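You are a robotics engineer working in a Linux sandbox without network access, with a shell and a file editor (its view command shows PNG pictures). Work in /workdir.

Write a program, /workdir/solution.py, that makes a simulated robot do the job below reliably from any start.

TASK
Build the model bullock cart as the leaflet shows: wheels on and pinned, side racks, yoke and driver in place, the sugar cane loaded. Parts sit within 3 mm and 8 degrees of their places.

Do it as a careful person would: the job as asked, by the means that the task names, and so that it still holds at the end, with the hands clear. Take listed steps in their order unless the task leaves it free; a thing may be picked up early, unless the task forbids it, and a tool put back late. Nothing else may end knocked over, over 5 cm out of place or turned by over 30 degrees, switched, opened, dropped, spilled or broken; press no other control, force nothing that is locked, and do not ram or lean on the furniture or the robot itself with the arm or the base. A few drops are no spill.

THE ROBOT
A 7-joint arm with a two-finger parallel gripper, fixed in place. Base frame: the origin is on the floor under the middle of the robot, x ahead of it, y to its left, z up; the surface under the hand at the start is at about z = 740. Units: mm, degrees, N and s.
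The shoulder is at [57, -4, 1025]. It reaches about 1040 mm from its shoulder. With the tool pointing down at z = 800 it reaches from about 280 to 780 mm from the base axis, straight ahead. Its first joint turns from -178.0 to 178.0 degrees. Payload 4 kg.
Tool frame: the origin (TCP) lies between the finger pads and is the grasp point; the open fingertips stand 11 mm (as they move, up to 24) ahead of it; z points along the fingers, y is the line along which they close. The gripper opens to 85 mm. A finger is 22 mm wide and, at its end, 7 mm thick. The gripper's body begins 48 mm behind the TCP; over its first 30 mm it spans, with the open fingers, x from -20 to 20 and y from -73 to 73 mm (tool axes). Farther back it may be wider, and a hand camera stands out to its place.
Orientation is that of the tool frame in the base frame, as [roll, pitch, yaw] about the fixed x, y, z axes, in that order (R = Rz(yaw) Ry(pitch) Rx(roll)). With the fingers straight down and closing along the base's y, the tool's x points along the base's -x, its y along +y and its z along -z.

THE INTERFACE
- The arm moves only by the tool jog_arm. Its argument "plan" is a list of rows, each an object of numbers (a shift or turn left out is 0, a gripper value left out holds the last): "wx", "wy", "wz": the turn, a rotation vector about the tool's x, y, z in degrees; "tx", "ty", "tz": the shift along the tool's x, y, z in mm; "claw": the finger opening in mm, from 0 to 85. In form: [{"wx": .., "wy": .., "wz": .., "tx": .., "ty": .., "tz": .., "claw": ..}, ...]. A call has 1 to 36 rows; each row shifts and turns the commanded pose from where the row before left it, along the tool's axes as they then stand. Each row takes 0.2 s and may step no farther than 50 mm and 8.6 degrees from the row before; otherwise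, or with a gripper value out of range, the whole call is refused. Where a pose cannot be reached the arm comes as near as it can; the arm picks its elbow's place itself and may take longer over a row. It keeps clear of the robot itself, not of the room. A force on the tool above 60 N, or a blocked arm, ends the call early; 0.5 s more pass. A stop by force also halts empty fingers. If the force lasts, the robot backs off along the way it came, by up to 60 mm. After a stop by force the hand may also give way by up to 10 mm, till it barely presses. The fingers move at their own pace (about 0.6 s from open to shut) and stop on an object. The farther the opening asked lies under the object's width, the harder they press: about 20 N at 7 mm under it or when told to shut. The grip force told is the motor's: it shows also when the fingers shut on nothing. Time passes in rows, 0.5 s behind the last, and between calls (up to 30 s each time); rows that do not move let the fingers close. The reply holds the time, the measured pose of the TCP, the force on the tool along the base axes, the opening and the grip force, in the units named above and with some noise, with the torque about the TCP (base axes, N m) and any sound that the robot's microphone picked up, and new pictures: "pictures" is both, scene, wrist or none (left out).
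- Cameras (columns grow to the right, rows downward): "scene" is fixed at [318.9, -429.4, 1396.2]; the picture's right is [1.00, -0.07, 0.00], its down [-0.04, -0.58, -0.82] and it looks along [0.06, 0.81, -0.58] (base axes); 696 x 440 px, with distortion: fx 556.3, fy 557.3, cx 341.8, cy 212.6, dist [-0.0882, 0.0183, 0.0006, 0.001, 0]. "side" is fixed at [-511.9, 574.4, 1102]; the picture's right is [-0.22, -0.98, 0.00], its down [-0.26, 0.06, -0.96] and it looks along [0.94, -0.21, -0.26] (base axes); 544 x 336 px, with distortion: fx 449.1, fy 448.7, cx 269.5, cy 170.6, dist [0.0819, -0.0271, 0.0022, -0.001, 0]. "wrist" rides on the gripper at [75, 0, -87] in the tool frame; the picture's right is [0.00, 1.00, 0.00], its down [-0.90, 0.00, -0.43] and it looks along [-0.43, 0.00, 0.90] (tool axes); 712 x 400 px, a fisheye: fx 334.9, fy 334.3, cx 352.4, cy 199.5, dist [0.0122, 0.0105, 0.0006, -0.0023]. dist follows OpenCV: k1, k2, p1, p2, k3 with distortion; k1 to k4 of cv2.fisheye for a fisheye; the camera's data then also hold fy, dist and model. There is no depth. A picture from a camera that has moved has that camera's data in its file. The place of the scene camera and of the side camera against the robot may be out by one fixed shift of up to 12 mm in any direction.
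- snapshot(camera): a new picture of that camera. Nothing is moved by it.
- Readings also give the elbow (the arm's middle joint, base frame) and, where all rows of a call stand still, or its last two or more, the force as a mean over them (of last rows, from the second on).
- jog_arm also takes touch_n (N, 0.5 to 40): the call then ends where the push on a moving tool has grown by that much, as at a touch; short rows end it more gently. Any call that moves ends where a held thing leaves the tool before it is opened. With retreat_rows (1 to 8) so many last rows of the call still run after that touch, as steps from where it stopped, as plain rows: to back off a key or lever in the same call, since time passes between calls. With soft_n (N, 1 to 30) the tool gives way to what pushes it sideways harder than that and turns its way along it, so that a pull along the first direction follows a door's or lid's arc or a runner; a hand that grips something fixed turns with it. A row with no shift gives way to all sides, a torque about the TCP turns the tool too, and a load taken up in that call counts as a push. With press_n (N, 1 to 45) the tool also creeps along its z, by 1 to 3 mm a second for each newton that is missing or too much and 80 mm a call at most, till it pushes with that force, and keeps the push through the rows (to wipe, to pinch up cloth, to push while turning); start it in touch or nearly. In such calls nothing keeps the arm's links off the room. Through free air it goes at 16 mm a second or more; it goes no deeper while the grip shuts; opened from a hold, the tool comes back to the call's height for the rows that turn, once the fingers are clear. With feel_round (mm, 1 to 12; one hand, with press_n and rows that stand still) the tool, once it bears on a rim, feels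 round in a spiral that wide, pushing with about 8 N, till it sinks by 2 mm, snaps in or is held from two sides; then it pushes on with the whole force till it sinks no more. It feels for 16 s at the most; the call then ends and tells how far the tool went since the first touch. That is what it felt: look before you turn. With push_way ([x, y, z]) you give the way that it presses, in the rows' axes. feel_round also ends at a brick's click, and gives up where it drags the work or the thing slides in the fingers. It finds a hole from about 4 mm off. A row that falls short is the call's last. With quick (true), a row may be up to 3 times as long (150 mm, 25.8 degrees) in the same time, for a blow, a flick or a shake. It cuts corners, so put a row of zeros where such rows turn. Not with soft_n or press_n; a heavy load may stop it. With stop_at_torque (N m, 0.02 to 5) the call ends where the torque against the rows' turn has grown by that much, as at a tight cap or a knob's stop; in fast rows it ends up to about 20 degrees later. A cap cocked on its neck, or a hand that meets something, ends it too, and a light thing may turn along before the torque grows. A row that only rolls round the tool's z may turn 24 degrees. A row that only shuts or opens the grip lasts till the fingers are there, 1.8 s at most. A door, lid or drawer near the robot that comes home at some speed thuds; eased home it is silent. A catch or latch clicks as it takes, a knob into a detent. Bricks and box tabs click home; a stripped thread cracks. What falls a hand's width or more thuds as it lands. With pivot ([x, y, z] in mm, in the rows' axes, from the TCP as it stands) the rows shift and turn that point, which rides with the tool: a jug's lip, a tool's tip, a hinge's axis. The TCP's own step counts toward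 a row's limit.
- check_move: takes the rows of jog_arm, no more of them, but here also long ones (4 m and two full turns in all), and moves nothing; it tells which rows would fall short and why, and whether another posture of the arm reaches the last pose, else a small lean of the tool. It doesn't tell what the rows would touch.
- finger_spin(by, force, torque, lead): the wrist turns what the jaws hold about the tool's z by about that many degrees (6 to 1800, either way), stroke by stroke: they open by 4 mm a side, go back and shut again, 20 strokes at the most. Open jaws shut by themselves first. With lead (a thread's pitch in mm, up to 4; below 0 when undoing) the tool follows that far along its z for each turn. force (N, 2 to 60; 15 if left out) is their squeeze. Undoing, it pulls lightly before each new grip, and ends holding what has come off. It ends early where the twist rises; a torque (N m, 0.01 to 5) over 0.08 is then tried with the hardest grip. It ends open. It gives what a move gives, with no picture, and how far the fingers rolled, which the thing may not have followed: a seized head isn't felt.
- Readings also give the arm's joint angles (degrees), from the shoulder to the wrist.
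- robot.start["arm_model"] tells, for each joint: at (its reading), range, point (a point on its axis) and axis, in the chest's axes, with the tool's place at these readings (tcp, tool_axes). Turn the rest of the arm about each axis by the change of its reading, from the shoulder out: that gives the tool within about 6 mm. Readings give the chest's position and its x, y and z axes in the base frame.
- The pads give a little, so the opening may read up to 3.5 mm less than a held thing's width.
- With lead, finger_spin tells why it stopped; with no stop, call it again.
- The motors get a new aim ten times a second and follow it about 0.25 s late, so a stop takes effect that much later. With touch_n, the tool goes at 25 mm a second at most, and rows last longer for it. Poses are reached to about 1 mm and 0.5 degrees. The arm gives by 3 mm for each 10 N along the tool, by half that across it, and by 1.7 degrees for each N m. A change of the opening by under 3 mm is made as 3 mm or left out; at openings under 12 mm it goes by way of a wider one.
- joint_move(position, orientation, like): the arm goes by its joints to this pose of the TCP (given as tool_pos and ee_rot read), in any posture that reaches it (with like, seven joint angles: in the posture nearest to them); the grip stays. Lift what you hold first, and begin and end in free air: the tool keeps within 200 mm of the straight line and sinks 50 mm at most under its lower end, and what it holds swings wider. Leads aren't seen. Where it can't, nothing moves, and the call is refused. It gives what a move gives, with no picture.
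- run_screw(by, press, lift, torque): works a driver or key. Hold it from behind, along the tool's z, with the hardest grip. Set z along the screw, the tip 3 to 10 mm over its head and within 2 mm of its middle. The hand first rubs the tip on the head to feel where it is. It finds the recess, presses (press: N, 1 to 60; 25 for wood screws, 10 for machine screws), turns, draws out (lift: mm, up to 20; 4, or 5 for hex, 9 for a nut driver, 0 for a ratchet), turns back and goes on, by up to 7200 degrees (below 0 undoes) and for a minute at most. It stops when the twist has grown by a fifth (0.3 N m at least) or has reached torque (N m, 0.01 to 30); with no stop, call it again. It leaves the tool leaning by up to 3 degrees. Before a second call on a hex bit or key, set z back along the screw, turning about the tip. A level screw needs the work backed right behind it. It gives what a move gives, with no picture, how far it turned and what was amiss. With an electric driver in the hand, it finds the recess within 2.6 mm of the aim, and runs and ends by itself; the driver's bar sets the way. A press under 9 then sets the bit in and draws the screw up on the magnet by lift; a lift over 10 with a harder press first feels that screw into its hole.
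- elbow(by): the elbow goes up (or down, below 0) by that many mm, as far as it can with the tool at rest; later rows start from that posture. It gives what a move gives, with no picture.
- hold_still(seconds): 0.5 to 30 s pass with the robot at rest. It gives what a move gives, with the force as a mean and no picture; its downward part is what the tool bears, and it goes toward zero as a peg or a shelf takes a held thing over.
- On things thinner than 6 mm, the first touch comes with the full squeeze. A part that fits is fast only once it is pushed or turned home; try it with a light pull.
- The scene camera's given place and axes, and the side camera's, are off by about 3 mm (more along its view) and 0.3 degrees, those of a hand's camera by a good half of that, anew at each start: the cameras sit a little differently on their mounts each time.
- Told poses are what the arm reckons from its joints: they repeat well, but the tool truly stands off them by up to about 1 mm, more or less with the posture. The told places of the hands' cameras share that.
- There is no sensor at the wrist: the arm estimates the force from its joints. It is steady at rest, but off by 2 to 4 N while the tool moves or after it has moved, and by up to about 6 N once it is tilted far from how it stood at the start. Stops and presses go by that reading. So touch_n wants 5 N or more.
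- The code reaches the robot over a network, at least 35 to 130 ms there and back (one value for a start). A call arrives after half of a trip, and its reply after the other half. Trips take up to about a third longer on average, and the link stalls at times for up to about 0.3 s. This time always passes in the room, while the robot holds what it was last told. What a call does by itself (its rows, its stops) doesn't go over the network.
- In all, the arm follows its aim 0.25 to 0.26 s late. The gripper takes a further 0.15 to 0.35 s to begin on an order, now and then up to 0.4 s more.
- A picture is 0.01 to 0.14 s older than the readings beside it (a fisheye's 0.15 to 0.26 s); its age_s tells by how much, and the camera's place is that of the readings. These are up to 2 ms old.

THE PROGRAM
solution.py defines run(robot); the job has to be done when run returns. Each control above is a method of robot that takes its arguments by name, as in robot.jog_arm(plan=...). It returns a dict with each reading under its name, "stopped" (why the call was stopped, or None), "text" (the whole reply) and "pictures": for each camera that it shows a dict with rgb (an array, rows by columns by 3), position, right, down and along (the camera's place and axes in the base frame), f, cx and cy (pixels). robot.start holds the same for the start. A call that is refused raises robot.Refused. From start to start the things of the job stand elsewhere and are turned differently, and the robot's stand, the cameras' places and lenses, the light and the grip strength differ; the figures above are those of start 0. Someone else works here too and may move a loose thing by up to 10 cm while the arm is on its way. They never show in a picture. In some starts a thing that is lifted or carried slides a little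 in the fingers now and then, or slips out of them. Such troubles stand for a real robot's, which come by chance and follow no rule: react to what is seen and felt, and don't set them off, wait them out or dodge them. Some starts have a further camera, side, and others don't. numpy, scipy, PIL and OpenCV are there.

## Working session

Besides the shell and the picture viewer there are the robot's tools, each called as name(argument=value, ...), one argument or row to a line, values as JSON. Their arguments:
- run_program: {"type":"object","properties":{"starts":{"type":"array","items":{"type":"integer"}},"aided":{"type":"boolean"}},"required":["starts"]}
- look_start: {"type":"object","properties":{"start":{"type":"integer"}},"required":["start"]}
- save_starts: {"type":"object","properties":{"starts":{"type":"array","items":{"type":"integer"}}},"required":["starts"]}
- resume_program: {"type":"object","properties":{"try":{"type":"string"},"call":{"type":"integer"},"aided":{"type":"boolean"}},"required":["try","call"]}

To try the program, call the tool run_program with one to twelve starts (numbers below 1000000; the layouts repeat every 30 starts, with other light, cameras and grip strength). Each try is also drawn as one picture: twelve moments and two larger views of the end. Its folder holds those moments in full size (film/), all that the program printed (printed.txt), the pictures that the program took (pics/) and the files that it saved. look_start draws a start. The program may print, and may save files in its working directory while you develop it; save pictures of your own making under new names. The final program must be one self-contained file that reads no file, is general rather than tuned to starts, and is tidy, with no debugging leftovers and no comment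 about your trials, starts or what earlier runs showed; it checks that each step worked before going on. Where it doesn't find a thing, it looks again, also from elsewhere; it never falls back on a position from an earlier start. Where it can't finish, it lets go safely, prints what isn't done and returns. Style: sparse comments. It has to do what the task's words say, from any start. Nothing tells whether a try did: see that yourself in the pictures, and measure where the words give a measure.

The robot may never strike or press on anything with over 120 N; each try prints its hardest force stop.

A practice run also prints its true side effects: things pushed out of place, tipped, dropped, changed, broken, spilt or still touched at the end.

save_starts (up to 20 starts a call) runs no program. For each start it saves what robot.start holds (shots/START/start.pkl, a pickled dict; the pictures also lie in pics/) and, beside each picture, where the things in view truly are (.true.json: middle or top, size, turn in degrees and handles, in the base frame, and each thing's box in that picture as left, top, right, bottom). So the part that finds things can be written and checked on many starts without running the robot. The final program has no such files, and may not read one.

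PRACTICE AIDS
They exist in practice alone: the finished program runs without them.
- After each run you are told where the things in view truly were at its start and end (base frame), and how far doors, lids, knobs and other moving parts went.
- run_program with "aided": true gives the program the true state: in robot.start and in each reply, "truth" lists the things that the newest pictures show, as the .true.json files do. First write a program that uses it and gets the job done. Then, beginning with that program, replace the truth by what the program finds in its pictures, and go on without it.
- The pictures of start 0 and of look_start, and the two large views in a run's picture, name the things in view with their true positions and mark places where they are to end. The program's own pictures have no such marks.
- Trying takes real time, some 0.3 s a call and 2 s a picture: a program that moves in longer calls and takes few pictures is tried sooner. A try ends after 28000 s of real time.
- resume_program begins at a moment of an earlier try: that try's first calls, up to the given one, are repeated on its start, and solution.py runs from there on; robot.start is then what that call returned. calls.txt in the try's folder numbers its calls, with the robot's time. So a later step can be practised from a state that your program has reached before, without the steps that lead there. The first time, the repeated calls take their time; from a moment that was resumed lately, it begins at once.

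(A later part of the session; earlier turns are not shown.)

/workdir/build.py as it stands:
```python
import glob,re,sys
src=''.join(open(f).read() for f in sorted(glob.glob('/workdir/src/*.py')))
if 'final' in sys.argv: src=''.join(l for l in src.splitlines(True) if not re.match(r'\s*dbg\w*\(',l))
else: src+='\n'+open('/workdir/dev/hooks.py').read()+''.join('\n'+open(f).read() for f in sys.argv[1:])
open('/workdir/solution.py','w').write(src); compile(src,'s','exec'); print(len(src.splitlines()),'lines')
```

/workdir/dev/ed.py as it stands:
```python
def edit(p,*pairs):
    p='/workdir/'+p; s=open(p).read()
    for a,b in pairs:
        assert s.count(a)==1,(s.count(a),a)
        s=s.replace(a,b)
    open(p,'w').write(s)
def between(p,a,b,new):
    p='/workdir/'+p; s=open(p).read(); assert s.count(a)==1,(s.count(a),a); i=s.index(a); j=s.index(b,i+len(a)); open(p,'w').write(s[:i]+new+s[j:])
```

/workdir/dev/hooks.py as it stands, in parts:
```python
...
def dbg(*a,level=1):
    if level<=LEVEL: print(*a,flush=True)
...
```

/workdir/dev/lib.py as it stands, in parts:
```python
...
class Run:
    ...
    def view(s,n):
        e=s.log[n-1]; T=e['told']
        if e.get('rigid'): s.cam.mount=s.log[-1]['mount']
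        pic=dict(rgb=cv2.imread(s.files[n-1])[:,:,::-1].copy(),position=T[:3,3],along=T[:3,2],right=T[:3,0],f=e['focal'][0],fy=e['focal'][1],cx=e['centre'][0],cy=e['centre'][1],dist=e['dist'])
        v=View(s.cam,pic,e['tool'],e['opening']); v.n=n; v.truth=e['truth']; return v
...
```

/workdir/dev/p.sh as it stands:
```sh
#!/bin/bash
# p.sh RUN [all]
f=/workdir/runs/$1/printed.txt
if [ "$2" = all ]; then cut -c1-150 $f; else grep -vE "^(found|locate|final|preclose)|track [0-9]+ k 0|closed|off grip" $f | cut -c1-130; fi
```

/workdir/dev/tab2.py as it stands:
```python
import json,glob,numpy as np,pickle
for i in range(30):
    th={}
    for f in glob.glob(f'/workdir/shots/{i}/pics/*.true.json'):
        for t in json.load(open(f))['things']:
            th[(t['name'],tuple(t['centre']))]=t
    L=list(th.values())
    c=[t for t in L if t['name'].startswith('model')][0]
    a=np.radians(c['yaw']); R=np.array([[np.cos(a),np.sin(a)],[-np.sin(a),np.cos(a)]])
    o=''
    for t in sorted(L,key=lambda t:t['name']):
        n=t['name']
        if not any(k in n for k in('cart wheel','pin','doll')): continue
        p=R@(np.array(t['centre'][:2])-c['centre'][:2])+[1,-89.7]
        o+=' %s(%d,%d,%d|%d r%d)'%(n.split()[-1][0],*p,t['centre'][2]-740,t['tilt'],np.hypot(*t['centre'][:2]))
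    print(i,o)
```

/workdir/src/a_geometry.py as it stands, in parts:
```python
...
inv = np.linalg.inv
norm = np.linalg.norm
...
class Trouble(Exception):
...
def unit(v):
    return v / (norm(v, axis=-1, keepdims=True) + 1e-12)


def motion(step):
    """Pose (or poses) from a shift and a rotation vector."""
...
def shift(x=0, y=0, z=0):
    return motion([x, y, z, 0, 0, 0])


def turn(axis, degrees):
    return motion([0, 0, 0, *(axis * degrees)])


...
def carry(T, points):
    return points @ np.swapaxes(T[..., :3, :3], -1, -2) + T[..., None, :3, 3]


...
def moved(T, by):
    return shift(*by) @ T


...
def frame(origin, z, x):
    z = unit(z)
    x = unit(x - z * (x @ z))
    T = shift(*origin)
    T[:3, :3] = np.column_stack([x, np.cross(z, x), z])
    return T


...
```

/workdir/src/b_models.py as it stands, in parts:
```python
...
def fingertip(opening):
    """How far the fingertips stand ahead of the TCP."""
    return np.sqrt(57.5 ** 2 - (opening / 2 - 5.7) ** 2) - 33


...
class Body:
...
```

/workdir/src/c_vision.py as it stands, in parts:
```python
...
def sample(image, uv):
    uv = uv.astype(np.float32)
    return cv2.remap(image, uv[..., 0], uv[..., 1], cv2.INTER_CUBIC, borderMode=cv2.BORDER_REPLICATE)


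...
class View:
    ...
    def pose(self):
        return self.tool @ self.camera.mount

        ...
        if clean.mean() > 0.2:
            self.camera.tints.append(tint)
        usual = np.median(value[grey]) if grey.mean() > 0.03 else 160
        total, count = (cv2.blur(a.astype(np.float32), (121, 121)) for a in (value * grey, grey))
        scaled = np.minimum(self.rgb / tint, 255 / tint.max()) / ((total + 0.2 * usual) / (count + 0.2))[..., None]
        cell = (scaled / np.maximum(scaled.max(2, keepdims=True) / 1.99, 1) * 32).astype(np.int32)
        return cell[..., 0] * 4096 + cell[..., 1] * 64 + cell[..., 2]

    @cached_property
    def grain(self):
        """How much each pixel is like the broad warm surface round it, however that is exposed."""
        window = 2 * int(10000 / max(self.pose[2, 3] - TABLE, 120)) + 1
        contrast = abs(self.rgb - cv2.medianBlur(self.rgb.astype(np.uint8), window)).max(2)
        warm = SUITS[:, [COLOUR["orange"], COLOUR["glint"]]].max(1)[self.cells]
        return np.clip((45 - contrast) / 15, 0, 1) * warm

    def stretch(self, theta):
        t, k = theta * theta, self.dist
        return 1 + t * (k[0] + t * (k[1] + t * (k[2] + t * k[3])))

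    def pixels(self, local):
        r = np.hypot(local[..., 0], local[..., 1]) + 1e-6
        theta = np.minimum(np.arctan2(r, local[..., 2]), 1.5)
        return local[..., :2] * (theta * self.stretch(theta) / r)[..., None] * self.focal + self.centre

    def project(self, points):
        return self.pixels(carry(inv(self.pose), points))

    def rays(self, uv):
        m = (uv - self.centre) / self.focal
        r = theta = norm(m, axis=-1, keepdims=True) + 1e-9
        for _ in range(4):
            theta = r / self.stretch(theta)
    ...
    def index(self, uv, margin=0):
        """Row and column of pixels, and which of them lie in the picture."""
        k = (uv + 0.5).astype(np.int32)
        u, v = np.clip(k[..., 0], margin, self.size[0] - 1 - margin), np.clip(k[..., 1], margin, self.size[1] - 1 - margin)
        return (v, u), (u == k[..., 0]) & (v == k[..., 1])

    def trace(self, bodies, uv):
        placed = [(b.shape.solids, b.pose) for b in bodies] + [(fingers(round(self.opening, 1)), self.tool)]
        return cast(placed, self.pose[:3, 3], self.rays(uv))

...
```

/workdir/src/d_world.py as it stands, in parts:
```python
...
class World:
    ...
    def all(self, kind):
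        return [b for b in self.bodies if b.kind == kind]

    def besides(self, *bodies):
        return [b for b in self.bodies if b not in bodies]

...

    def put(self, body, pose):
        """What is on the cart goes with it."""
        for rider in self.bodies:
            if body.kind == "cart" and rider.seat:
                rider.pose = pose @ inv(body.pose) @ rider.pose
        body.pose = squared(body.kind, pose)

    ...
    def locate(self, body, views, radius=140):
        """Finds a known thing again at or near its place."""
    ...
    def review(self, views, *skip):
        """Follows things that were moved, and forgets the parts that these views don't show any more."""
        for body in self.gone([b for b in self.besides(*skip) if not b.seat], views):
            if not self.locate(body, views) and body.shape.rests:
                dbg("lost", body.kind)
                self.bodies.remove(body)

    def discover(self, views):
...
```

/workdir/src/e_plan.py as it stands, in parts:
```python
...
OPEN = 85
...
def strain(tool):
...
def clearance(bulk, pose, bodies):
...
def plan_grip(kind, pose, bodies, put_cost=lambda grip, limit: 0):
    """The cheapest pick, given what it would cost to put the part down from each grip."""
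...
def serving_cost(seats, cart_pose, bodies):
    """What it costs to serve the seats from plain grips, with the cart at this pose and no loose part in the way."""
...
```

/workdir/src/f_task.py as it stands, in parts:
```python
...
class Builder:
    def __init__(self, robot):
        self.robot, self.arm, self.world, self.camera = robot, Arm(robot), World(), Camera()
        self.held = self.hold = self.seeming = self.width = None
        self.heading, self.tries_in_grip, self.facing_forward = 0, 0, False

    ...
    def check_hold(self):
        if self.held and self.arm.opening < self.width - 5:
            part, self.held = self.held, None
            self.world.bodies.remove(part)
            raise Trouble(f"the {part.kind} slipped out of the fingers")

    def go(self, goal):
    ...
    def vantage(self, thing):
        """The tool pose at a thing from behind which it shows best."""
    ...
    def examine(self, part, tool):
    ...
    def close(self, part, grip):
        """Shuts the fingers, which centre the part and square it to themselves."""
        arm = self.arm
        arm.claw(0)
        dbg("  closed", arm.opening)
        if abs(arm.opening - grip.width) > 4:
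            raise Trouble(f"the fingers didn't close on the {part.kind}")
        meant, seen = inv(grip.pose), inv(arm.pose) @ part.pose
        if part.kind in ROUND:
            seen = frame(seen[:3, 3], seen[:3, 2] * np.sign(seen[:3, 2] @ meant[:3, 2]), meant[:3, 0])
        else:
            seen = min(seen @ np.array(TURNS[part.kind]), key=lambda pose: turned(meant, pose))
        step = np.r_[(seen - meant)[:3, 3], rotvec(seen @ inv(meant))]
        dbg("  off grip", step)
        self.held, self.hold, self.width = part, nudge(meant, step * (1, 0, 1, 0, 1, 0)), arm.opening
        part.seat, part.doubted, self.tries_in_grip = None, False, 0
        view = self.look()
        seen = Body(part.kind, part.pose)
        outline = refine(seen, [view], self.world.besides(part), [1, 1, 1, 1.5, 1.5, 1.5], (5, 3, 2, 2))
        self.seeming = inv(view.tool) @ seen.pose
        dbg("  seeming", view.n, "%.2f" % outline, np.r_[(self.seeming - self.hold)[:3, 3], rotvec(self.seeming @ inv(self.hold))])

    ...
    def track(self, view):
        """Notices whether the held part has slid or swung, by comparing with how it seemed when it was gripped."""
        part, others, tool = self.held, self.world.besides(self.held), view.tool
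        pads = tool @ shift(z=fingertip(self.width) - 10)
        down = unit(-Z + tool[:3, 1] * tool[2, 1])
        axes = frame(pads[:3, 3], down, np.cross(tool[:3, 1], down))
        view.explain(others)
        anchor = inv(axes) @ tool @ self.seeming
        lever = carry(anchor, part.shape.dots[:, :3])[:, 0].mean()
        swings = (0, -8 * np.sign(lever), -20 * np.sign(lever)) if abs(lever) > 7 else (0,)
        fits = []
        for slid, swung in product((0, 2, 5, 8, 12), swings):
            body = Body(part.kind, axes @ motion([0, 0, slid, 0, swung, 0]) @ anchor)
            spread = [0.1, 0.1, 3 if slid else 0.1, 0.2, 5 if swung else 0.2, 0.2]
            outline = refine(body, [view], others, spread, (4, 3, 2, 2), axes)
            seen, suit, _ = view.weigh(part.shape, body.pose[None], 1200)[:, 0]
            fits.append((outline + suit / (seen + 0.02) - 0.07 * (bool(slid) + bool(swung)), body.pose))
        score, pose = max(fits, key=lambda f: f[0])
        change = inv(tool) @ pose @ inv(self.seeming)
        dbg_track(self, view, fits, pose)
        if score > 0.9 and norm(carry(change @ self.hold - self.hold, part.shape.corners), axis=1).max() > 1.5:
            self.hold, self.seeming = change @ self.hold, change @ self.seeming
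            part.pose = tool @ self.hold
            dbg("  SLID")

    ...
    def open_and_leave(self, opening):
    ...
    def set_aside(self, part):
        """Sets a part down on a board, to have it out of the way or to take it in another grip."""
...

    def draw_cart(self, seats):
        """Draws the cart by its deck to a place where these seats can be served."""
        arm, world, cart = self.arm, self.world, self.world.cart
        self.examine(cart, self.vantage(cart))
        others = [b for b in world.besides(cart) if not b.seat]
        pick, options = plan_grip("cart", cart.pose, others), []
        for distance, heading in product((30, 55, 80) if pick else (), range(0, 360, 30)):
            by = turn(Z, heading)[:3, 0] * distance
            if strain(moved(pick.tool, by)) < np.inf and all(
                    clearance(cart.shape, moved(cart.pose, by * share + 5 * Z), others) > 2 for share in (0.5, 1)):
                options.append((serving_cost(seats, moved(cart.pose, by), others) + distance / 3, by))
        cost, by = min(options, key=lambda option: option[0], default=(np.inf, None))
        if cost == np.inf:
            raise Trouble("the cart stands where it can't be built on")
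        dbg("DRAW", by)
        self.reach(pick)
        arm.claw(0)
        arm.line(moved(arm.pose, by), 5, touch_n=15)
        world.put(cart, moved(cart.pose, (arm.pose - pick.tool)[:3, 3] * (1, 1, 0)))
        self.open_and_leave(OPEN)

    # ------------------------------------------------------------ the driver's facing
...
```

```bash
cd /workdir; cat dev/lib.py dev/t23.py dev/show.py; ls runs; ls runs/010*; python dev/tab2.py 2>/dev/null | head -40
```

```text
import glob,pickle,time,sys
exec(''.join(open(f).read() for f in sorted(glob.glob('/workdir/src/[a-f]_*.py'))))
exec(open('/workdir/dev/hooks.py').read())
KIND={'model cart with bullocks':'cart','cart wheel':'wheel','brass linch pin':'pin','side rack':'rack','yoke':'yoke','driver doll':'driver','sugar cane bundle':'cane','load board':'board','wheel board':'board'}
def load(f,cam=None):
    d=pickle.load(open(f,'rb')); T=np.eye(4); T[:3,:3]=d['R']; T[:3,3]=d['p']
    v=View(cam or Camera(),d['pic'],T,d['w']); v.truth=d.get('truth') or []; v.name=f; return v
def truth_body(t):
    k=KIND.get(t['name'])
    if not k: return None
    T=shift(*t['centre'])@turn(Z,t['yaw'])
    if k=='cart': T=T@shift(-1,89.7,0); T[2,3]=740
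    if k=='board': T[2,3]=740
    if k=='wheel': T=T@turn(Y,90) if t['centre'][2]>770 else T
    return Body(k,T)
def outline(v,bodies,im=None,sc=1,col=(0,255,255)):
    if im is None: im=cv2.resize(v.rgb.astype(np.uint8),None,fx=sc,fy=sc,interpolation=cv2.INTER_CUBIC)
    for b in bodies:
        p=v.edges(b,[o for o in bodies if o is not b],2)
        if not len(p): continue
        uv=v.project(carry(b.pose,p[:,:3])); m=misses_of(v,p,b.pose)
        for u,mm,r in zip(uv,m,p[:,8]):
            cv2.circle(im,(int(round((u[0]+.5)*sc-.5)),int(round((u[1]+.5)*sc-.5))),0 if sc<3 else 1,col if r and abs(mm)<1 else (255,0,255),-1)
    return im
def crop(v,b,bodies,size=300,pad=1.25):
    uv=v.project(carry(b.pose,b.shape.corners)); c=(uv.min(0)+uv.max(0))/2; h=max(np.ptp(uv,axis=0).max()*pad/2,20); sc=size/2/h
    M=np.array([[sc,0,size/2-sc*c[0]],[0,sc,size/2-sc*c[1]]])
    im=cv2.warpAffine(v.rgb.astype(np.uint8),M,(size,size),flags=cv2.INTER_CUBIC)
    p=v.edges(b,[o for o in bodies if o is not b],2)
    if len(p):
        uv=v.project(carry(b.pose,p[:,:3]))@M[:,:2].T+M[:,2]; m=misses_of(v,p,b.pose)
        for u,mm,r in zip(uv,m,p[:,8]): cv2.circle(im,(int(round(u[0])),int(round(u[1]))),1,(0,255,255) if r and abs(mm)<1 else (255,0,255),-1)
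    return im
def save(name,ims,cols=3):
    h=max(i.shape[0] for i in ims); w=max(i.shape[1] for i in ims)
    ims=[cv2.copyMakeBorder(i,0,h-i.shape[0],0,w-i.shape[1],0) for i in ims]
    while len(ims)%cols: ims.append(ims[0]*0)
    cv2.imwrite(f'/workdir/pics/{name}.png',np.vstack([np.hstack(ims[k:k+cols]) for k in range(0,len(ims),cols)])[:,:,::-1])
def from_start(s,cam=None):
    T=shift(*s['tool_pos']); T[:3,:3]=Rotation.from_euler('xyz',s['ee_rot'],degrees=True).as_matrix()
    return View(cam or Camera(),s['pictures']['wrist'],T,s['gripper_width'])
def dims(groups,spread,prior=1.0,show=True):
    """groups: list of (body, views, others); fits the bounds of every solid and one pose per group"""
    shape=groups[0][0].shape; S=shape.solids; lo=np.array([s.corners.min(0) for s in S]); hi=np.array([s.corners.max(0) for s in S])
    n=6*len(S); N=n+6*len(groups); Js=[];ms=[];ws=[]
    for g,(b,views,others) in enumerate(groups):
        for v in views:
            p=v.edges(b,others,3)
            if not len(p): continue
            k=np.argmin([abs(s.distance(p[:,:3]))+(9 if s.colour==0 else 0) for s in S],axis=0); f=(p[:,:3]-lo[k])/(hi[k]-lo[k])
            m=misses_of(v,p,b.pose); J=np.zeros((len(p),N),np.float32)
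            for a in range(3):
                q=p.copy(); q[:,a]+=.01; d=(misses_of(v,q,b.pose)-m)/.01
                J[np.arange(len(p)),6*k+2*a]=d*(1-f[:,a]); J[np.arange(len(p)),6*k+2*a+1]=d*f[:,a]
            for a in range(6): J[:,n+6*g+a]=(misses_of(v,p,b.pose@motion(.01*np.eye(6)[a]))-m)/.01
            Js.append(J);ms.append(m);ws.append(p[:,7]*p[:,8])
    J=np.vstack(Js);m=np.concatenate(ms);w0=np.concatenate(ws); x=np.zeros(N); P=np.r_[np.full(n,prior),np.tile(spread,len(groups))]**-2.
    for it in range(8):
        r=m+J@x; w=w0/(1+(r/max(.4,1.5-it*.3))**2)/.25/8; H=J.T@(w[:,None]*J).astype(np.float32)+np.diag(P); x=-np.linalg.solve(H,J.T@(w*m))
    print('median miss',np.median(abs(m)).round(3),'->',np.median(abs(m+J@x)).round(3))
    info=np.diag(H)
    for i,s in enumerate(S):
        if s.colour==0: continue
        o=np.c_[lo[i],hi[i]].ravel()
        print('%-7s'%list(PALETTE)[s.colour],' '.join(('%7.2f(%+.1f)'%(o[j]+x[6*i+j],x[6*i+j]) if info[6*i+j]>8 else '%7.1f(  ? )'%o[j]) for j in range(6)))
    return x[n:].reshape(-1,6)
def start_views(st):
    c=Camera(); S=[load(f'/workdir/runs/007_start{st}/survey{k}.pkl',c) for k in range(5)]; calibrate(c,S); return c,S
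def near_groups(st,c):
    G={}
    for f in sorted(glob.glob(f'/workdir/runs/007_start{st}/near_*.pkl')): G.setdefault(f.split('near_')[1].rsplit('_',1)[0],[]).append(load(f,c))
    return G
def tilt_modes(t,b):
    return [b.pose] if t['tilt']<5 or b.kind in('cart','board') else None
def rect(v,T,xr,yr,sc,step=10):
    A,B=np.meshgrid(np.arange(xr[0],xr[1],1/sc),np.arange(yr[1],yr[0],-1/sc))
    im=np.clip(sample(v.rgb,v.project(carry(T,np.stack([A,B,0*A],-1).reshape(-1,3))).reshape(*A.shape,2)),0,255).astype(np.uint8)
    for x in range(int(np.ceil(xr[0]/step))*step,int(xr[1])+1,step):
        u=int(round((x-xr[0])*sc)); im[::4,u:u+1]=(0,255,255); cv2.putText(im,str(x),(u+1,10),0,.35,(0,0,0),1)
    for y in range(int(np.ceil(yr[0]/step))*step,int(yr[1])+1,step):
        w=int(round((yr[1]-y)*sc)); im[w:w+1,::4]=(0,255,255); cv2.putText(im,str(y),(1,w-1),0,.35,(0,0,0),1)
    return im
class Run:
    def __init__(s,name):
        s.dir=glob.glob(f'/workdir/runs/{name}*')[0]; s.log=pickle.load(open(s.dir+'/log.pkl','rb')); s.cam=Camera()
        s.files=sorted(glob.glob(s.dir+'/pics/*_wrist.png'))[-len(s.log):]
        V=[s.view(n) for n in range(1,min(6,len(s.log)))]
        if not s.log[0].get('rigid'): calibrate(s.cam,V)
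    def view(s,n):
        e=s.log[n-1]; T=e['told']
        if e.get('rigid'): s.cam.mount=s.log[-1]['mount']
        pic=dict(rgb=cv2.imread(s.files[n-1])[:,:,::-1].copy(),position=T[:3,3],along=T[:3,2],right=T[:3,0],f=e['focal'][0],fy=e['focal'][1],cx=e['centre'][0],cy=e['centre'][1],dist=e['dist'])
        v=View(s.cam,pic,e['tool'],e['opening']); v.n=n; v.truth=e['truth']; return v
    def world(s,n):
        e=s.log[n-1]; w=World()
        for k,p,seat in e['bodies']:
            b=Body(k,p); b.seat=None if seat is None else SEATS[seat]; w.bodies.append(b)
        w.held=None if e['held'] is None else w.bodies[e['held']]; return w
def nearest(w,kind,v): return min(w.all(kind),key=lambda b:norm(b.at-v.tool[:3,3]))
exec(open('/workdir/dev/lib.py').read())
r=Run('010_start21'); w=r.world(62); cart=w.cart
for b in w.bodies: print(b.kind,(inv(w.cart.pose)@b.pose)[:3,3],'%.0f'%bearing((inv(w.cart.pose)@b.pose)[:3,0]))
seats=[s for s in SEATS[:2] if not any(b.seat is s for b in w.bodies)]
others=[b for b in w.besides(cart) if not b.seat]
pick=plan_grip('cart',cart.pose,others); print(pick and pick.cost)
for distance, heading in product((30, 55, 80), range(0, 360, 30)):
    by = turn(Z, heading)[:3, 0] * distance
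    c=[min((clearance(cart.shape, moved(cart.pose, by * share + 5 * Z), [o]),o.kind) for o in others) for share in (0.5, 1)]
    print(distance,heading,(by@cart.pose[:3,:3])[:2].round(),[(round(a,1),k) for a,k in c],'%.0f'%serving_cost(seats, moved(cart.pose, by), others)) if c[1][0]>-15 else 0
exec(open('/workdir/dev/lib.py').read())
# show.py run kind|full n...
r=Run(sys.argv[1]); ims=[]
for n in map(int,sys.argv[3:]):
    v=r.view(n); w=r.world(n)
    ims.append(outline(v,w.bodies) if sys.argv[2]=='full' else crop(v,w.held if w.held and w.held.kind==sys.argv[2] else nearest(w,sys.argv[2],v),w.bodies,330,2.0))
save('m',ims,2 if sys.argv[2]=='full' else min(len(ims),4))
003_start0
004_start0
005_start0
006_start0
007_start10
007_start12
007_start15
007_start2
007_start21
007_start28
007_start4
007_start6
008_start27
009_start27
009_start3
010_start21
010_start3
runs/010_start21:
calls.txt
film
film.png
log.pkl
pics
printed.txt
solution.py

runs/010_start3:
calls.txt
film
film.png
log.pkl
pics
printed.txt
solution.py
0  p(-338,-169,20|0 r563) p(-128,118,14|0 r732) w(-310,-258,42|34 r479) w(-245,-39,48|1 r621) d(246,-217,30|0 r436)
1  p(-315,-167,20|0 r576) p(-120,-230,14|0 r434) w(-321,-42,48|1 r686) w(-142,-76,42|11 r588) d(124,-32,30|0 r625)
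2  p(-324,-174,20|0 r603) p(-123,-173,14|0 r516) w(-269,-270,42|11 r494) w(-123,-48,42|11 r637) d(114,-121,30|0 r556)
3  p(-363,-60,20|0 r578) p(-289,-183,14|0 r455) w(-328,60,48|1 r698) w(-195,-151,42|11 r503) d(126,-300,30|0 r565)
4  p(-311,-181,20|0 r596) p(-247,-286,6|90 r474) w(-203,38,42|11 r767) w(-194,-72,48|1 r657) d(229,154,11|90 r905)
5  p(-361,-148,20|0 r541) p(71,-278,14|0 r469) w(-362,-23,48|1 r662) w(-152,-234,42|11 r432) d(308,-248,30|0 r654)
6  p(-314,-192,20|0 r620) p(-331,-292,6|90 r554) w(-335,-69,48|1 r735) w(-146,4,42|11 r727) d(289,-238,11|90 r517)
7  p(-353,-159,20|0 r644) p(-170,-80,14|0 r644) w(-480,46,42|56 r887) w(-177,-214,42|34 r517) d(412,-129,30|0 r712)
8  p(-342,-128,20|0 r603) p(-147,-124,14|0 r541) w(-329,-3,48|1 r710) w(-288,-239,42|11 r480) d(440,62,12|90 r871)
9  p(-305,-192,20|0 r539) p(-64,-279,14|0 r353) w(-511,11,42|11 r828) w(-200,-70,48|1 r594) d(432,-74,30|0 r684)
10  p(-319,-176,20|0 r590) p(112,-161,14|0 r459) w(-327,-50,48|1 r694) w(-59,-260,15|102 r382) d(188,-261,30|0 r376)
11  p(-342,-137,20|0 r603) p(-156,-238,14|0 r432) w(-139,-47,42|11 r613) w(-296,-227,42|56 r503) d(287,-246,11|90 r509)
12  p(-329,-189,20|0 r591) p(-164,73,14|0 r800) w(-336,-63,48|1 r708) w(-335,191,42|11 r949) d(128,-161,30|0 r594)
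13  p(-343,-188,20|0 r619) p(-123,-155,14|0 r563) w(-525,-46,42|56 r841) w(-188,-248,42|11 r493) d(193,-241,30|0 r504)
14  p(-323,-175,20|0 r552) p(-505,-33,14|0 r766) w(-323,-49,48|1 r667) w(-135,-98,42|10 r574) d(119,53,30|0 r750)
15  p(-338,-227,20|0 r507) p(-141,-219,14|0 r420) w(-359,-103,48|1 r621) w(-164,-21,12|90 r618) d(419,-83,30|0 r694)
16  p(-361,-152,20|0 r631) p(-123,0,14|0 r699) w(-167,-129,42|11 r579) w(-395,177,42|79 r942) d(417,-107,30|0 r739)
17  p(-314,-150,20|0 r596) p(-98,92,14|0 r792) w(-329,-26,48|1 r717) w(-304,-264,42|79 r488) d(191,-237,30|0 r537)
18  p(-341,-117,20|0 r603) p(-210,125,14|0 r787) w(-490,-84,42|11 r713) w(-228,-2,48|1 r667) d(408,-247,12|90 r607)
19  p(-324,-171,20|0 r627) p(-128,-146,14|0 r549) w(-151,-251,42|11 r463) w(-140,62,42|146 r750) d(124,-114,30|0 r545)
20  p(-318,-211,20|0 r486) p(-334,123,14|0 r796) w(-154,29,42|11 r661) w(-161,-298,42|11 r341) d(140,-94,11|90 r569)
21  p(-328,-219,20|0 r532) p(-211,-312,14|0 r398) w(-119,-244,14|98 r444) w(-147,-37,12|90 r653) d(328,-224,30|0 r612)
22  p(-328,-132,20|0 r576) p(-183,-230,14|0 r426) w(-325,-7,48|1 r686) w(-140,-36,42|56 r604) d(127,-226,30|0 r440)
23  p(-333,-166,20|0 r603) p(-168,73,14|0 r741) w(-394,-259,42|11 r579) w(-138,-66,42|11 r599) d(412,-68,30|0 r676)
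24  p(-314,-174,20|0 r507) p(-118,-17,14|0 r600) w(-511,-121,42|79 r668) w(-128,-94,42|11 r525) d(142,49,30|0 r694)
25  p(-338,-176,20|0 r597) p(-234,64,14|0 r791) w(-344,-51,48|1 r713) w(-244,-45,48|1 r686) d(427,-114,30|0 r771)
26  p(-339,-36,20|0 r714) p(-181,-93,14|0 r637) w(-345,-120,42|34 r633) w(-201,47,48|1 r778) d(285,-15,30|0 r848)
27  p(-324,-154,20|0 r517) p(119,-247,14|0 r418) w(-321,-28,48|1 r630) w(-221,-30,48|1 r598) d(137,-157,30|0 r506)
28  p(-342,-173,20|0 r608) p(-146,-197,14|0 r514) w(-151,0,12|90 r709) w(-259,-35,48|1 r700) d(416,-75,30|0 r772)
29  p(-310,-219,20|0 r478) p(-58,-274,14|0 r347) w(-477,-71,42|34 r695) w(-222,-84,48|1 r564) d(399,-22,30|0 r750)
```

```bash
cd /workdir; python dev/t23.py 2>&1 | tail -40; dev/p.sh 010_start21 | tail -40
```

```text
pin [-349.  -263.7   21.1] 126
pin [-220.4 -341.    12.5] 118
wheel [-53.4   0.   55.6] -154
4.375590325474782
30 0 [15. 26.] [(np.float64(-4.4), 'board'), (np.float64(-4.5), 'board')] inf
30 30 [ 0. 30.] [(np.float64(-4.4), 'board'), (np.float64(-4.4), 'board')] inf
30 60 [-15.  26.] [(np.float64(-4.3), 'board'), (np.float64(-2.0), 'leaflet')] inf
30 90 [-26.  15.] [(np.float64(-3.3), 'board'), (np.float64(-2.9), 'wheel')] inf
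30 120 [-30.   0.] [(np.float64(-3.1), 'wheel'), (np.float64(-5.4), 'wheel')] inf
30 150 [-26. -15.] [(np.float64(-3.3), 'wheel'), (np.float64(-6.0), 'wheel')] 12
30 180 [-15. -26.] [(np.float64(-4.5), 'board'), (np.float64(-4.4), 'wheel')] inf
30 210 [ -0. -30.] [(np.float64(-6.4), 'board'), (np.float64(-5.7), 'board')] inf
30 240 [ 15. -26.] [(np.float64(-6.4), 'board'), (np.float64(-6.4), 'board')] inf
30 270 [ 26. -15.] [(np.float64(-6.4), 'board'), (np.float64(-6.4), 'board')] inf
30 300 [30. -0.] [(np.float64(-6.4), 'board'), (np.float64(-6.4), 'board')] inf
30 330 [26. 15.] [(np.float64(-6.4), 'board'), (np.float64(-6.4), 'board')] inf
55 0 [28. 47.] [(np.float64(-4.4), 'board'), (np.float64(-4.9), 'board')] inf
55 30 [ 0. 55.] [(np.float64(-4.4), 'board'), (np.float64(-5.0), 'leaflet')] inf
55 60 [-27.  48.] [(np.float64(-2.7), 'board'), (np.float64(-4.9), 'leaflet')] inf
55 90 [-47.  28.] [(np.float64(-2.4), 'wheel'), (np.float64(-4.6), 'leaflet')] 12
55 120 [-55.   0.] [(np.float64(-5.7), 'wheel'), (np.float64(-4.9), 'wheel')] 12
55 150 [-48. -27.] [(np.float64(-5.7), 'wheel'), (np.float64(-4.9), 'wheel')] 12
55 180 [-28. -47.] [(np.float64(-3.8), 'wheel'), (np.float64(-4.4), 'wheel')] 12
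55 210 [ -0. -55.] [(np.float64(-6.4), 'board'), (np.float64(2.5), 'board')] inf
55 240 [ 27. -48.] [(np.float64(-6.4), 'board'), (np.float64(-6.4), 'board')] inf
55 270 [ 47. -28.] [(np.float64(-6.4), 'board'), (np.float64(-6.4), 'board')] inf
55 300 [55. -0.] [(np.float64(-6.4), 'board'), (np.float64(-6.4), 'board')] inf
55 330 [48. 27.] [(np.float64(-6.4), 'board'), (np.float64(-4.9), 'board')] inf
80 0 [40. 69.] [(np.float64(-4.5), 'board'), (np.float64(-5.3), 'leaflet')] inf
80 30 [ 0. 80.] [(np.float64(-4.9), 'leaflet'), (np.float64(-5.0), 'leaflet')] inf
80 60 [-40.  69.] [(np.float64(-4.6), 'leaflet'), (np.float64(-4.8), 'leaflet')] inf
80 90 [-69.  40.] [(np.float64(-3.3), 'wheel'), (np.float64(-4.9), 'leaflet')] 12
80 120 [-80.   0.] [(np.float64(-5.6), 'wheel'), (np.float64(-4.9), 'wheel')] 12
80 150 [-69. -40.] [(np.float64(-5.6), 'wheel'), (np.float64(-4.9), 'wheel')] 12
80 180 [-40. -69.] [(np.float64(-5.0), 'wheel'), (np.float64(-4.9), 'wheel')] 12
80 210 [ -0. -80.] [(np.float64(-2.2), 'board'), (np.float64(3.6), 'board')] inf
80 240 [ 40. -69.] [(np.float64(-6.4), 'board'), (np.float64(-6.5), 'board')] inf
80 270 [ 69. -40.] [(np.float64(-6.4), 'board'), (np.float64(-6.4), 'board')] inf
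80 300 [80. -0.] [(np.float64(-6.4), 'board'), (np.float64(-6.4), 'board')] inf
80 330 [69. 40.] [(np.float64(-4.9), 'board'), (np.float64(-4.9), 'rack')] inf
PICK wheel call 16 t 67 grip 7 open 39 slope 45 roll -129 cost 25
Trying again: the fingers didn't close on the wheel
PICK wheel call 43 t 120 grip 7 open 39 slope 45 roll -127 cost 24
  seeming 15 0.83 [ 0.4  0.1  1.4  0.2 -0.1 -0.2]
Trying again: the wheel slipped out of the fingers
PICK wheel call 71 t 176 grip 7 open 39 slope 45 roll -128 cost 24
  seeming 22 0.80 [ 0.3 -0.4  0.1  0.2 -0.1 -0. ]
PUT wheel call 89 drop 0 open 35 slope 45 roll 60 cost 24
  touch-down -1.5 True
  push 7.0 gained -1.2 [ 2.2 -7.4 -0.6]
  touch-down -0.4 True
  push 7.0 gained -4.8 [ 8.4 -7.1 -0.5]
  touch-down 11.6 True
  push 7.0 gained -1.7 [ 5.  -6.6  0.4]
  touch-down 0.4 True
  push 7.0 gained -3.4 [ 3.5 -4.4  0.1]
  touch-down -0.1 True
  push 7.0 gained -3.0 [ 5.5 -7.6 -0.1]
Trying again: the wheel doesn't go onto the axle
PUT wheel call 154 drop 0 open 35 slope 47 roll 40 cost 25
  touch-down -0.9 True
  push 7.0 gained 4.2 [ 1.6 -2.3 -0.8]
  touch-down 0.1 True
  push 7.0 gained 6.9 [ 0.  -0.5  0.1]
  push 38.3 gained 34.8 [-0.5  1.9 -0.1]
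  push 3.5 gained -0.3 [ 3.8 -1.9 -0.4]
  push 3.8 gained 0.0 [ 1.7 -2.6  0.1]
  seated? wheel [-5.3  0.5  1. ] 0.6
Trying again: the wheel doesn't sit right
  seated? wheel [ 0.9  0.  -0.2] 0.4
Trying again: the cart stands where it can't be built on
Trying again: the cart stands where it can't be built on
Trying again: the cart stands where it can't be built on
Trying again: the cart stands where it can't be built on
Trying again: the cart stands where it can't be built on
Not done (the cart stands where it can't be built on); still to fit: wheel, pin, pin, rack, rack, yoke, driver, cane
```

View /workdir/runs/010_start21/film.png

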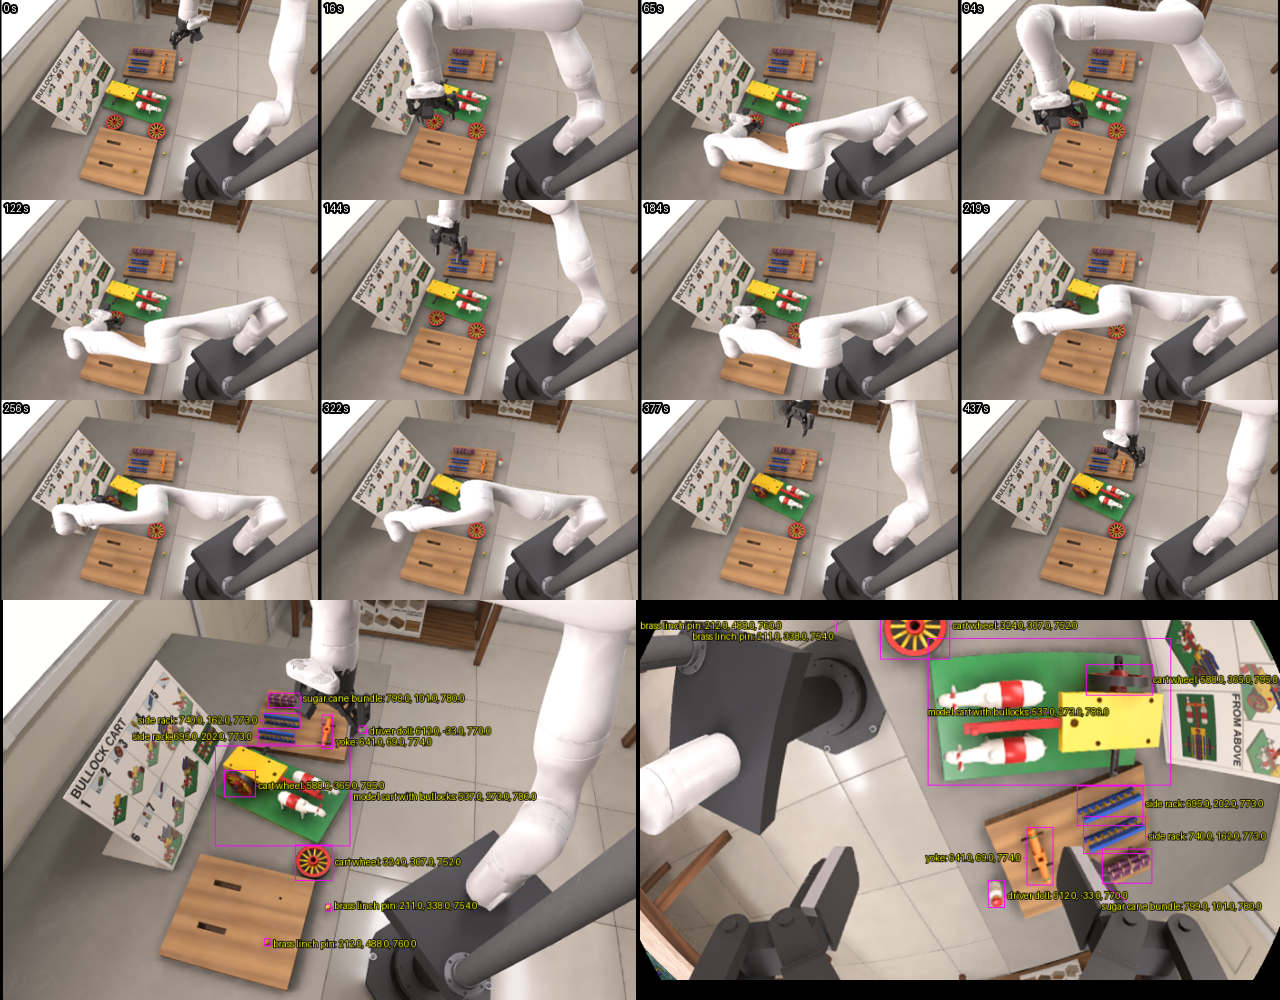

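```bash
cd /workdir; cat > /tmp/e1.py <<'E'
exec(open('/workdir/dev/ed.py').read())
between('src/f_task.py','    def draw_cart(self, seats):','        dbg("DRAW"','''    def draw_cart(self, seats):
        """Draws the cart by its deck to a place where these seats can be served."""
        def meets(body, by):
            gaps = [clearance(cart.shape, moved(cart.pose, by * share + 5 * Z), [body]) for share in (0, 0.5, 1)]
            return min(gaps[1:]) < min(gaps[0] - 0.5, 2)

        arm, world, cart = self.arm, self.world, self.world.cart
        self.examine(cart, self.vantage(Body("cart", moved(cart.pose, Z * 78))))
        others = [b for b in world.besides(cart) if not b.seat]
        pick, options = plan_grip("cart", cart.pose, others), []
        for distance, heading in product((25, 45, 80) if pick else (), range(0, 360, 30)):
            by = turn(Z, heading)[:3, 0] * distance
            met = [b for b in others if meets(b, by)]
            if strain(moved(pick.tool, by)) < np.inf and all(b.shape.rests for b in met):
                options.append((serving_cost(seats, moved(cart.pose, by), others) + distance + 100 * len(met), by, met))
        cost, by, met = min(options, key=lambda option: option[0], default=(np.inf, None, None))
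        if cost == np.inf:
            raise Trouble("the cart stands where it can't be built on")
        if met:
            return self.set_aside(met[0])
''')
edit('src/f_task.py',('''            self.world.bodies.remove(part)
            self.world.discover(views)
            raise''','''            self.world.forget(part)
            self.world.discover(views)
            raise'''),('''        world.put(cart, moved(cart.pose, (arm.pose - pick.tool)[:3, 3] * (1, 1, 0)))
        self.open_and_leave(OPEN)''','''        world.put(cart, moved(cart.pose, (arm.pose - pick.tool)[:3, 3] * (1, 1, 0)))
        return self.open_and_leave(OPEN)'''))
edit('src/d_world.py',('''            if not self.locate(body, views) and body.shape.rests:
                dbg("lost", body.kind)
                self.bodies.remove(body)
''','''            if not self.locate(body, views):
                self.forget(body)
'''),('''    def put(self, body, pose):''','''    def forget(self, body):
        """A lost part is searched for anew; the big things keep their last known places."""
        dbg("lost", body.kind)
        if body.shape.rests:
            self.bodies.remove(body)

    def put(self, body, pose):'''))
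E
python /tmp/e1.py
cat > dev/t30.py <<'E'
exec(open('/workdir/dev/lib.py').read())
def detail(v):
    g=v.rgb
    return cv2.GaussianBlur(g,(0,0),1)-cv2.GaussianBlur(g,(0,0),5)
def shades(v,pts): return sample(detail(v),v.project(pts)[None])[0].ravel()
for name in sys.argv[1:]:
    r=Run(name); ref=None
    for n,e in enumerate(r.log,1):
        if e['held'] is None: ref=None; continue
        v=r.view(n); w=r.world(n); part=w.held; others=w.besides(part)
        if ref is None:
            seeming=r.log[n]['seeming'] if n<len(r.log) and r.log[n].get('seeming') is not None else e['hold']
            b=Body(part.kind,v.tool@seeming); d=part.shape.dots[:,:3]; P=carry(b.pose,d); uv=v.project(P)
            vis=(v.trace(others+[b],uv)[0]>norm(P-v.pose[:3,3],axis=1)-1.5)&v.index(uv,3)[1]
            d=d[vis]; ref=shades(v,carry(b.pose,d)); continue
        tool=v.tool; down=unit(-Z+tool[:3,1]*tool[2,1]); pads=tool@shift(z=fingertip(e['opening'])-10)
        axes=frame(pads[:3,3],down,np.cross(tool[:3,1],down)); anchor=inv(axes)@tool@seeming
        o=[np.corrcoef(ref,shades(v,carry(axes@motion([0,0,s,0,a,0])@anchor,d)))[0,1] for s,a in ((0,0),(1,0),(2,0),(5,0),(10,0),(0,8),(10,9),(10,-9))]
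        print(name,n,part.kind,len(d),' '.join('%5.2f'%x for x in o))
E
python dev/t30.py 010_start3 009_start27 010_start21
```

```text
010_start3 10 wheel 251  0.98  0.93  0.84  0.57  0.23  0.41  0.19  0.56
010_start3 11 wheel 251  0.63  0.66  0.64  0.47  0.25  0.36  0.28  0.42
010_start3 12 wheel 251  0.63  0.65  0.63  0.48  0.28  0.43  0.38  0.42
010_start3 13 wheel 251  0.70  0.68  0.62  0.41  0.12  0.31  0.21  0.41
010_start3 14 wheel 251  0.81  0.73  0.62  0.37  0.11  0.35  0.29  0.37
010_start3 21 wheel 250  0.94  0.84  0.68  0.35  0.28  0.37  0.16  0.52
010_start3 22 wheel 250  0.56  0.60  0.60  0.54  0.49  0.25  0.22  0.40
010_start3 23 wheel 250  0.58  0.62  0.63  0.59  0.53  0.37  0.35  0.46
010_start3 24 wheel 250  0.58  0.62  0.63  0.58  0.53  0.37  0.34  0.44
010_start3 25 wheel 250  0.64  0.68  0.67  0.61  0.57  0.40  0.46  0.54
010_start3 32 pin 568  0.95  0.83  0.65  0.37  0.04  0.81  0.04  0.07
010_start3 33 pin 568  0.41  0.43  0.45  0.30  0.13  0.35  0.16  0.13
010_start3 34 pin 568  0.63  0.62  0.56  0.42  0.41  0.62  0.46  0.42
010_start3 41 pin 495  0.92  0.74  0.59  0.30 -0.04  0.71 -0.04 -0.01
010_start3 42 pin 495  0.66  0.57  0.56  0.48  0.30  0.54  0.30  0.35
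010_start3 43 pin 495  0.68  0.69  0.65  0.49  0.38  0.68  0.36  0.44
010_start3 44 pin 495  0.42  0.40  0.38  0.38  0.32  0.36  0.28  0.38
010_start3 45 pin 495  0.50  0.47  0.45  0.41  0.30  0.42  0.21  0.39
010_start3 46 pin 495  0.59  0.58  0.57  0.51  0.36  0.53  0.32  0.44
010_start3 47 pin 495  0.44  0.25  0.19  0.07 -0.19  0.21 -0.19 -0.20
010_start3 48 pin 495  0.64  0.65  0.61  0.44  0.44  0.64  0.47  0.46
010_start3 49 pin 495  0.48  0.46  0.44  0.44  0.35  0.40  0.31  0.44
010_start3 50 pin 495  0.56  0.54  0.51  0.45  0.31  0.45  0.23  0.42
010_start3 51 pin 495  0.61  0.61  0.58  0.51  0.34  0.54  0.30  0.43
010_start3 52 pin 495  0.51  0.46  0.41  0.24 -0.03  0.45 -0.05 -0.01
010_start3 53 pin 495  0.67  0.59  0.50  0.32 -0.01  0.62 -0.01  0.01
010_start3 58 pin 545  0.98  0.88  0.71  0.39  0.14  0.86  0.12  0.19
010_start3 59 pin 545  0.35  0.31  0.25  0.13 -0.10  0.20 -0.15 -0.09
010_start3 60 pin 545  0.64  0.63  0.57  0.43  0.41  0.67  0.44  0.40
010_start3 82 rack 202  0.95  0.94  0.94  0.89  0.81  0.87  0.83  0.78
010_start3 83 rack 202  0.71  0.72  0.72  0.69  0.62  0.66  0.62  0.61
010_start3 84 rack 202  0.70  0.74  0.76  0.77  0.74  0.59  0.75  0.69
010_start3 96 rack 202  0.96  0.95  0.94  0.88  0.78  0.86  0.80  0.77
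010_start3 97 rack 202  0.70  0.70  0.69  0.66  0.60  0.57  0.61  0.60
010_start3 98 rack 202  0.81  0.85  0.84  0.80  0.73  0.74  0.74  0.72
010_start3 110 yoke 502  0.86  0.75  0.61  0.32  0.13  0.32  0.44  0.10
010_start3 111 yoke 502  0.73  0.62  0.45  0.17  0.00  0.20  0.24  0.01
010_start3 112 yoke 502  0.70  0.62  0.47  0.25  0.11  0.21  0.33  0.11
010_start3 119 driver 446  0.94  0.80  0.51  0.16 -0.03  0.55  0.02  0.01
010_start3 120 driver 446  0.60  0.49  0.32 -0.05 -0.26  0.25 -0.13 -0.28
010_start3 121 driver 446  0.79  0.57  0.28 -0.03 -0.14  0.32 -0.00 -0.11
010_start3 140 cane 215  0.98  0.92  0.77  0.61  0.50  0.10  0.19  0.13
010_start3 141 cane 215  0.95  0.88  0.74  0.60  0.50  0.11  0.16  0.18
010_start3 142 cane 215  0.99  0.92  0.77  0.60  0.50  0.12  0.16  0.16
010_start3 147 cane 142  0.98  0.83  0.52  0.01 -0.09  0.45 -0.06  0.10
010_start3 148 cane 142  0.88  0.79  0.52 -0.03 -0.13  0.44 -0.06  0.05
010_start3 149 cane 142  0.90  0.78  0.50 -0.05 -0.08  0.45 -0.01  0.02
009_start27 10 wheel 224  0.90  0.77  0.68  0.33  0.02  0.26  0.02  0.45
009_start27 11 wheel 224  0.91  0.73  0.64  0.40  0.11  0.36  0.18  0.41
009_start27 12 wheel 224  0.89  0.77  0.67  0.37  0.04  0.26  0.05  0.41
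009_start27 13 wheel 224  0.88  0.76  0.65  0.35  0.04  0.26  0.04  0.41
009_start27 14 wheel 224  0.88  0.75  0.65  0.35  0.03  0.26  0.02  0.41
009_start27 15 wheel 224  0.89  0.77  0.65  0.35  0.01  0.27  0.02  0.40
009_start27 22 wheel 228  0.88  0.56  0.39  0.41  0.12  0.28  0.25  0.33
009_start27 23 wheel 228  0.84  0.54  0.38  0.35  0.12  0.33  0.32  0.26
009_start27 24 wheel 228  0.80  0.67  0.50  0.32  0.08  0.30  0.32  0.22
009_start27 31 pin 554  0.53  0.52  0.45  0.26  0.12  0.44  0.14  0.18
009_start27 32 pin 554  0.40  0.40  0.27  0.18  0.03  0.34  0.03  0.08
009_start27 39 pin 563  0.74  0.72  0.66  0.42  0.18  0.52  0.23  0.22
009_start27 40 pin 563  0.53  0.48  0.46  0.41  0.12  0.45  0.18  0.04
009_start27 47 rack 237  0.65  0.65  0.64  0.53  0.34  0.43  0.38  0.42
009_start27 48 rack 237  0.76  0.77  0.76  0.65  0.38  0.44  0.40  0.50
009_start27 55 rack 235  0.74  0.75  0.75  0.71  0.51  0.48  0.61  0.57
009_start27 56 rack 235  0.75  0.76  0.76  0.73  0.51  0.50  0.60  0.51
009_start27 63 yoke 498  0.47  0.42  0.25  0.01  0.05  0.08  0.19 -0.05
009_start27 64 yoke 498  0.45  0.39  0.24 -0.00  0.01  0.06  0.18 -0.06
009_start27 71 driver 444  0.79  0.61  0.38  0.13 -0.12  0.43 -0.06 -0.02
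009_start27 72 driver 444  0.75  0.56  0.29  0.03 -0.08  0.34 -0.06 -0.01
009_start27 89 cane 164  0.81  0.65  0.26 -0.06  0.14  0.16  0.01  0.01
009_start27 90 cane 164  0.84  0.65  0.27 -0.04  0.15  0.18  0.02  0.03
010_start21 23 wheel 340  0.94  0.88  0.70  0.14 -0.03  0.03  0.44 -0.06
010_start21 24 wheel 340  0.56  0.38  0.10  0.02 -0.05  0.04 -0.01 -0.02
010_start21 25 wheel 340  0.57  0.39  0.09 -0.01 -0.05  0.01  0.01 -0.04
010_start21 26 wheel 340  0.35  0.11  0.07  0.03 -0.09  0.05  0.04 -0.03
010_start21 27 wheel 340  0.51  0.22  0.04  0.04 -0.05  0.08  0.01  0.01
010_start21 28 wheel 340  0.50  0.20  0.08  0.04 -0.07  0.05  0.02 -0.02
010_start21 29 wheel 340  0.54  0.28  0.05  0.03 -0.06  0.05  0.01  0.02
010_start21 30 wheel 340  0.54  0.28  0.07  0.02 -0.06  0.04  0.01 -0.00
010_start21 31 wheel 340  0.55  0.36  0.08  0.03 -0.06  0.04 -0.03 -0.04
010_start21 32 wheel 340  0.54  0.35  0.07  0.03 -0.05  0.03  0.01 -0.04
010_start21 33 wheel 340  0.55  0.36  0.09  0.05 -0.06  0.08 -0.00  0.01
010_start21 34 wheel 340  0.55  0.38  0.10  0.05 -0.06  0.08 -0.00  0.00
010_start21 35 wheel 340  0.52  0.52  0.24  0.00 -0.06  0.03 -0.01 -0.03
010_start21 36 wheel 340  0.51  0.51  0.25  0.01 -0.07  0.04  0.00 -0.04
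010_start21 37 wheel 340  0.80  0.80  0.74  0.42  0.31  0.02 -0.02 -0.02
010_start21 38 wheel 340  0.69  0.69  0.60  0.35  0.29  0.05 -0.01  0.05
010_start21 39 wheel 340  0.65  0.65  0.56  0.29  0.26 -0.02 -0.06 -0.04
010_start21 40 wheel 340  0.53  0.54  0.23  0.01 -0.01  0.03 -0.07 -0.02
010_start21 41 wheel 340  0.46  0.48  0.25  0.06 -0.08  0.09 -0.03  0.05
010_start21 42 wheel 340  0.52  0.51  0.23  0.03 -0.04  0.07 -0.02 -0.02
010_start21 43 wheel 340  0.51  0.49  0.22  0.04 -0.08  0.09 -0.01  0.00
010_start21 44 wheel 340  0.53  0.43  0.16  0.01 -0.03  0.06 -0.02  0.00
010_start21 45 wheel 340  0.48  0.28  0.10  0.08 -0.08  0.06 -0.04  0.02
010_start21 46 wheel 340  0.49  0.25  0.11  0.09 -0.08  0.08 -0.01  0.02
010_start21 47 wheel 340  0.48  0.25  0.11  0.09 -0.08  0.09 -0.01  0.03
```

```bash
cd /workdir; cat > /tmp/e1.py <<'E'
exec(open('/workdir/dev/ed.py').read())
edit('src/c_vision.py',('''    def stretch(self, theta):''','''    @cached_property
    def detail(self):
        return cv2.GaussianBlur(self.rgb, (0, 0), 1) - cv2.GaussianBlur(self.rgb, (0, 0), 5)

    def shades(self, pose, points):
        """The picture's detail at a thing's points, scaled so that the product of two samples is their likeness."""
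        shades = sample(self.detail, self.project(carry(pose, points))[None]).ravel()
        return unit(shades - shades.mean())

    def visible_dots(self, body, others):
        dots = body.shape.dots[:, :3]
        points = carry(body.pose, dots)
        uv = self.project(points)
        shown = self.trace(others + [body], uv)[0] > norm(points - self.pose[:3, 3], axis=1) - 1.5
        return dots[shown] if shown.sum() > 20 else dots

    def stretch(self, theta):'''))
edit('src/f_task.py',('''        self.held = self.hold = self.seeming = self.width = None
''','''        self.held = self.hold = self.width = self.seeming = self.marks = self.shades = None
'''),('''        self.seeming = inv(view.tool) @ seen.pose
''','''        self.seeming, self.marks = inv(view.tool) @ seen.pose, view.visible_dots(seen, self.world.besides(part))
        self.shades = view.shades(seen.pose, self.marks)
'''),('''            fits.append((outline + suit / (seen + 0.02) - 0.07 * (bool(slid) + bool(swung)), body.pose))
''','''            likeness = view.shades(body.pose, self.marks) @ self.shades
            fits.append((outline + suit / (seen + 0.02) + likeness / 2 - 0.07 * (bool(slid) + bool(swung)), body.pose))
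'''),("if score > 0.9 and norm","if score > 1.05 and norm"))
E
python /tmp/e1.py; python build.py; python -c "import ast;ast.parse(open('solution.py').read())"
```

```text
1840 lines
```

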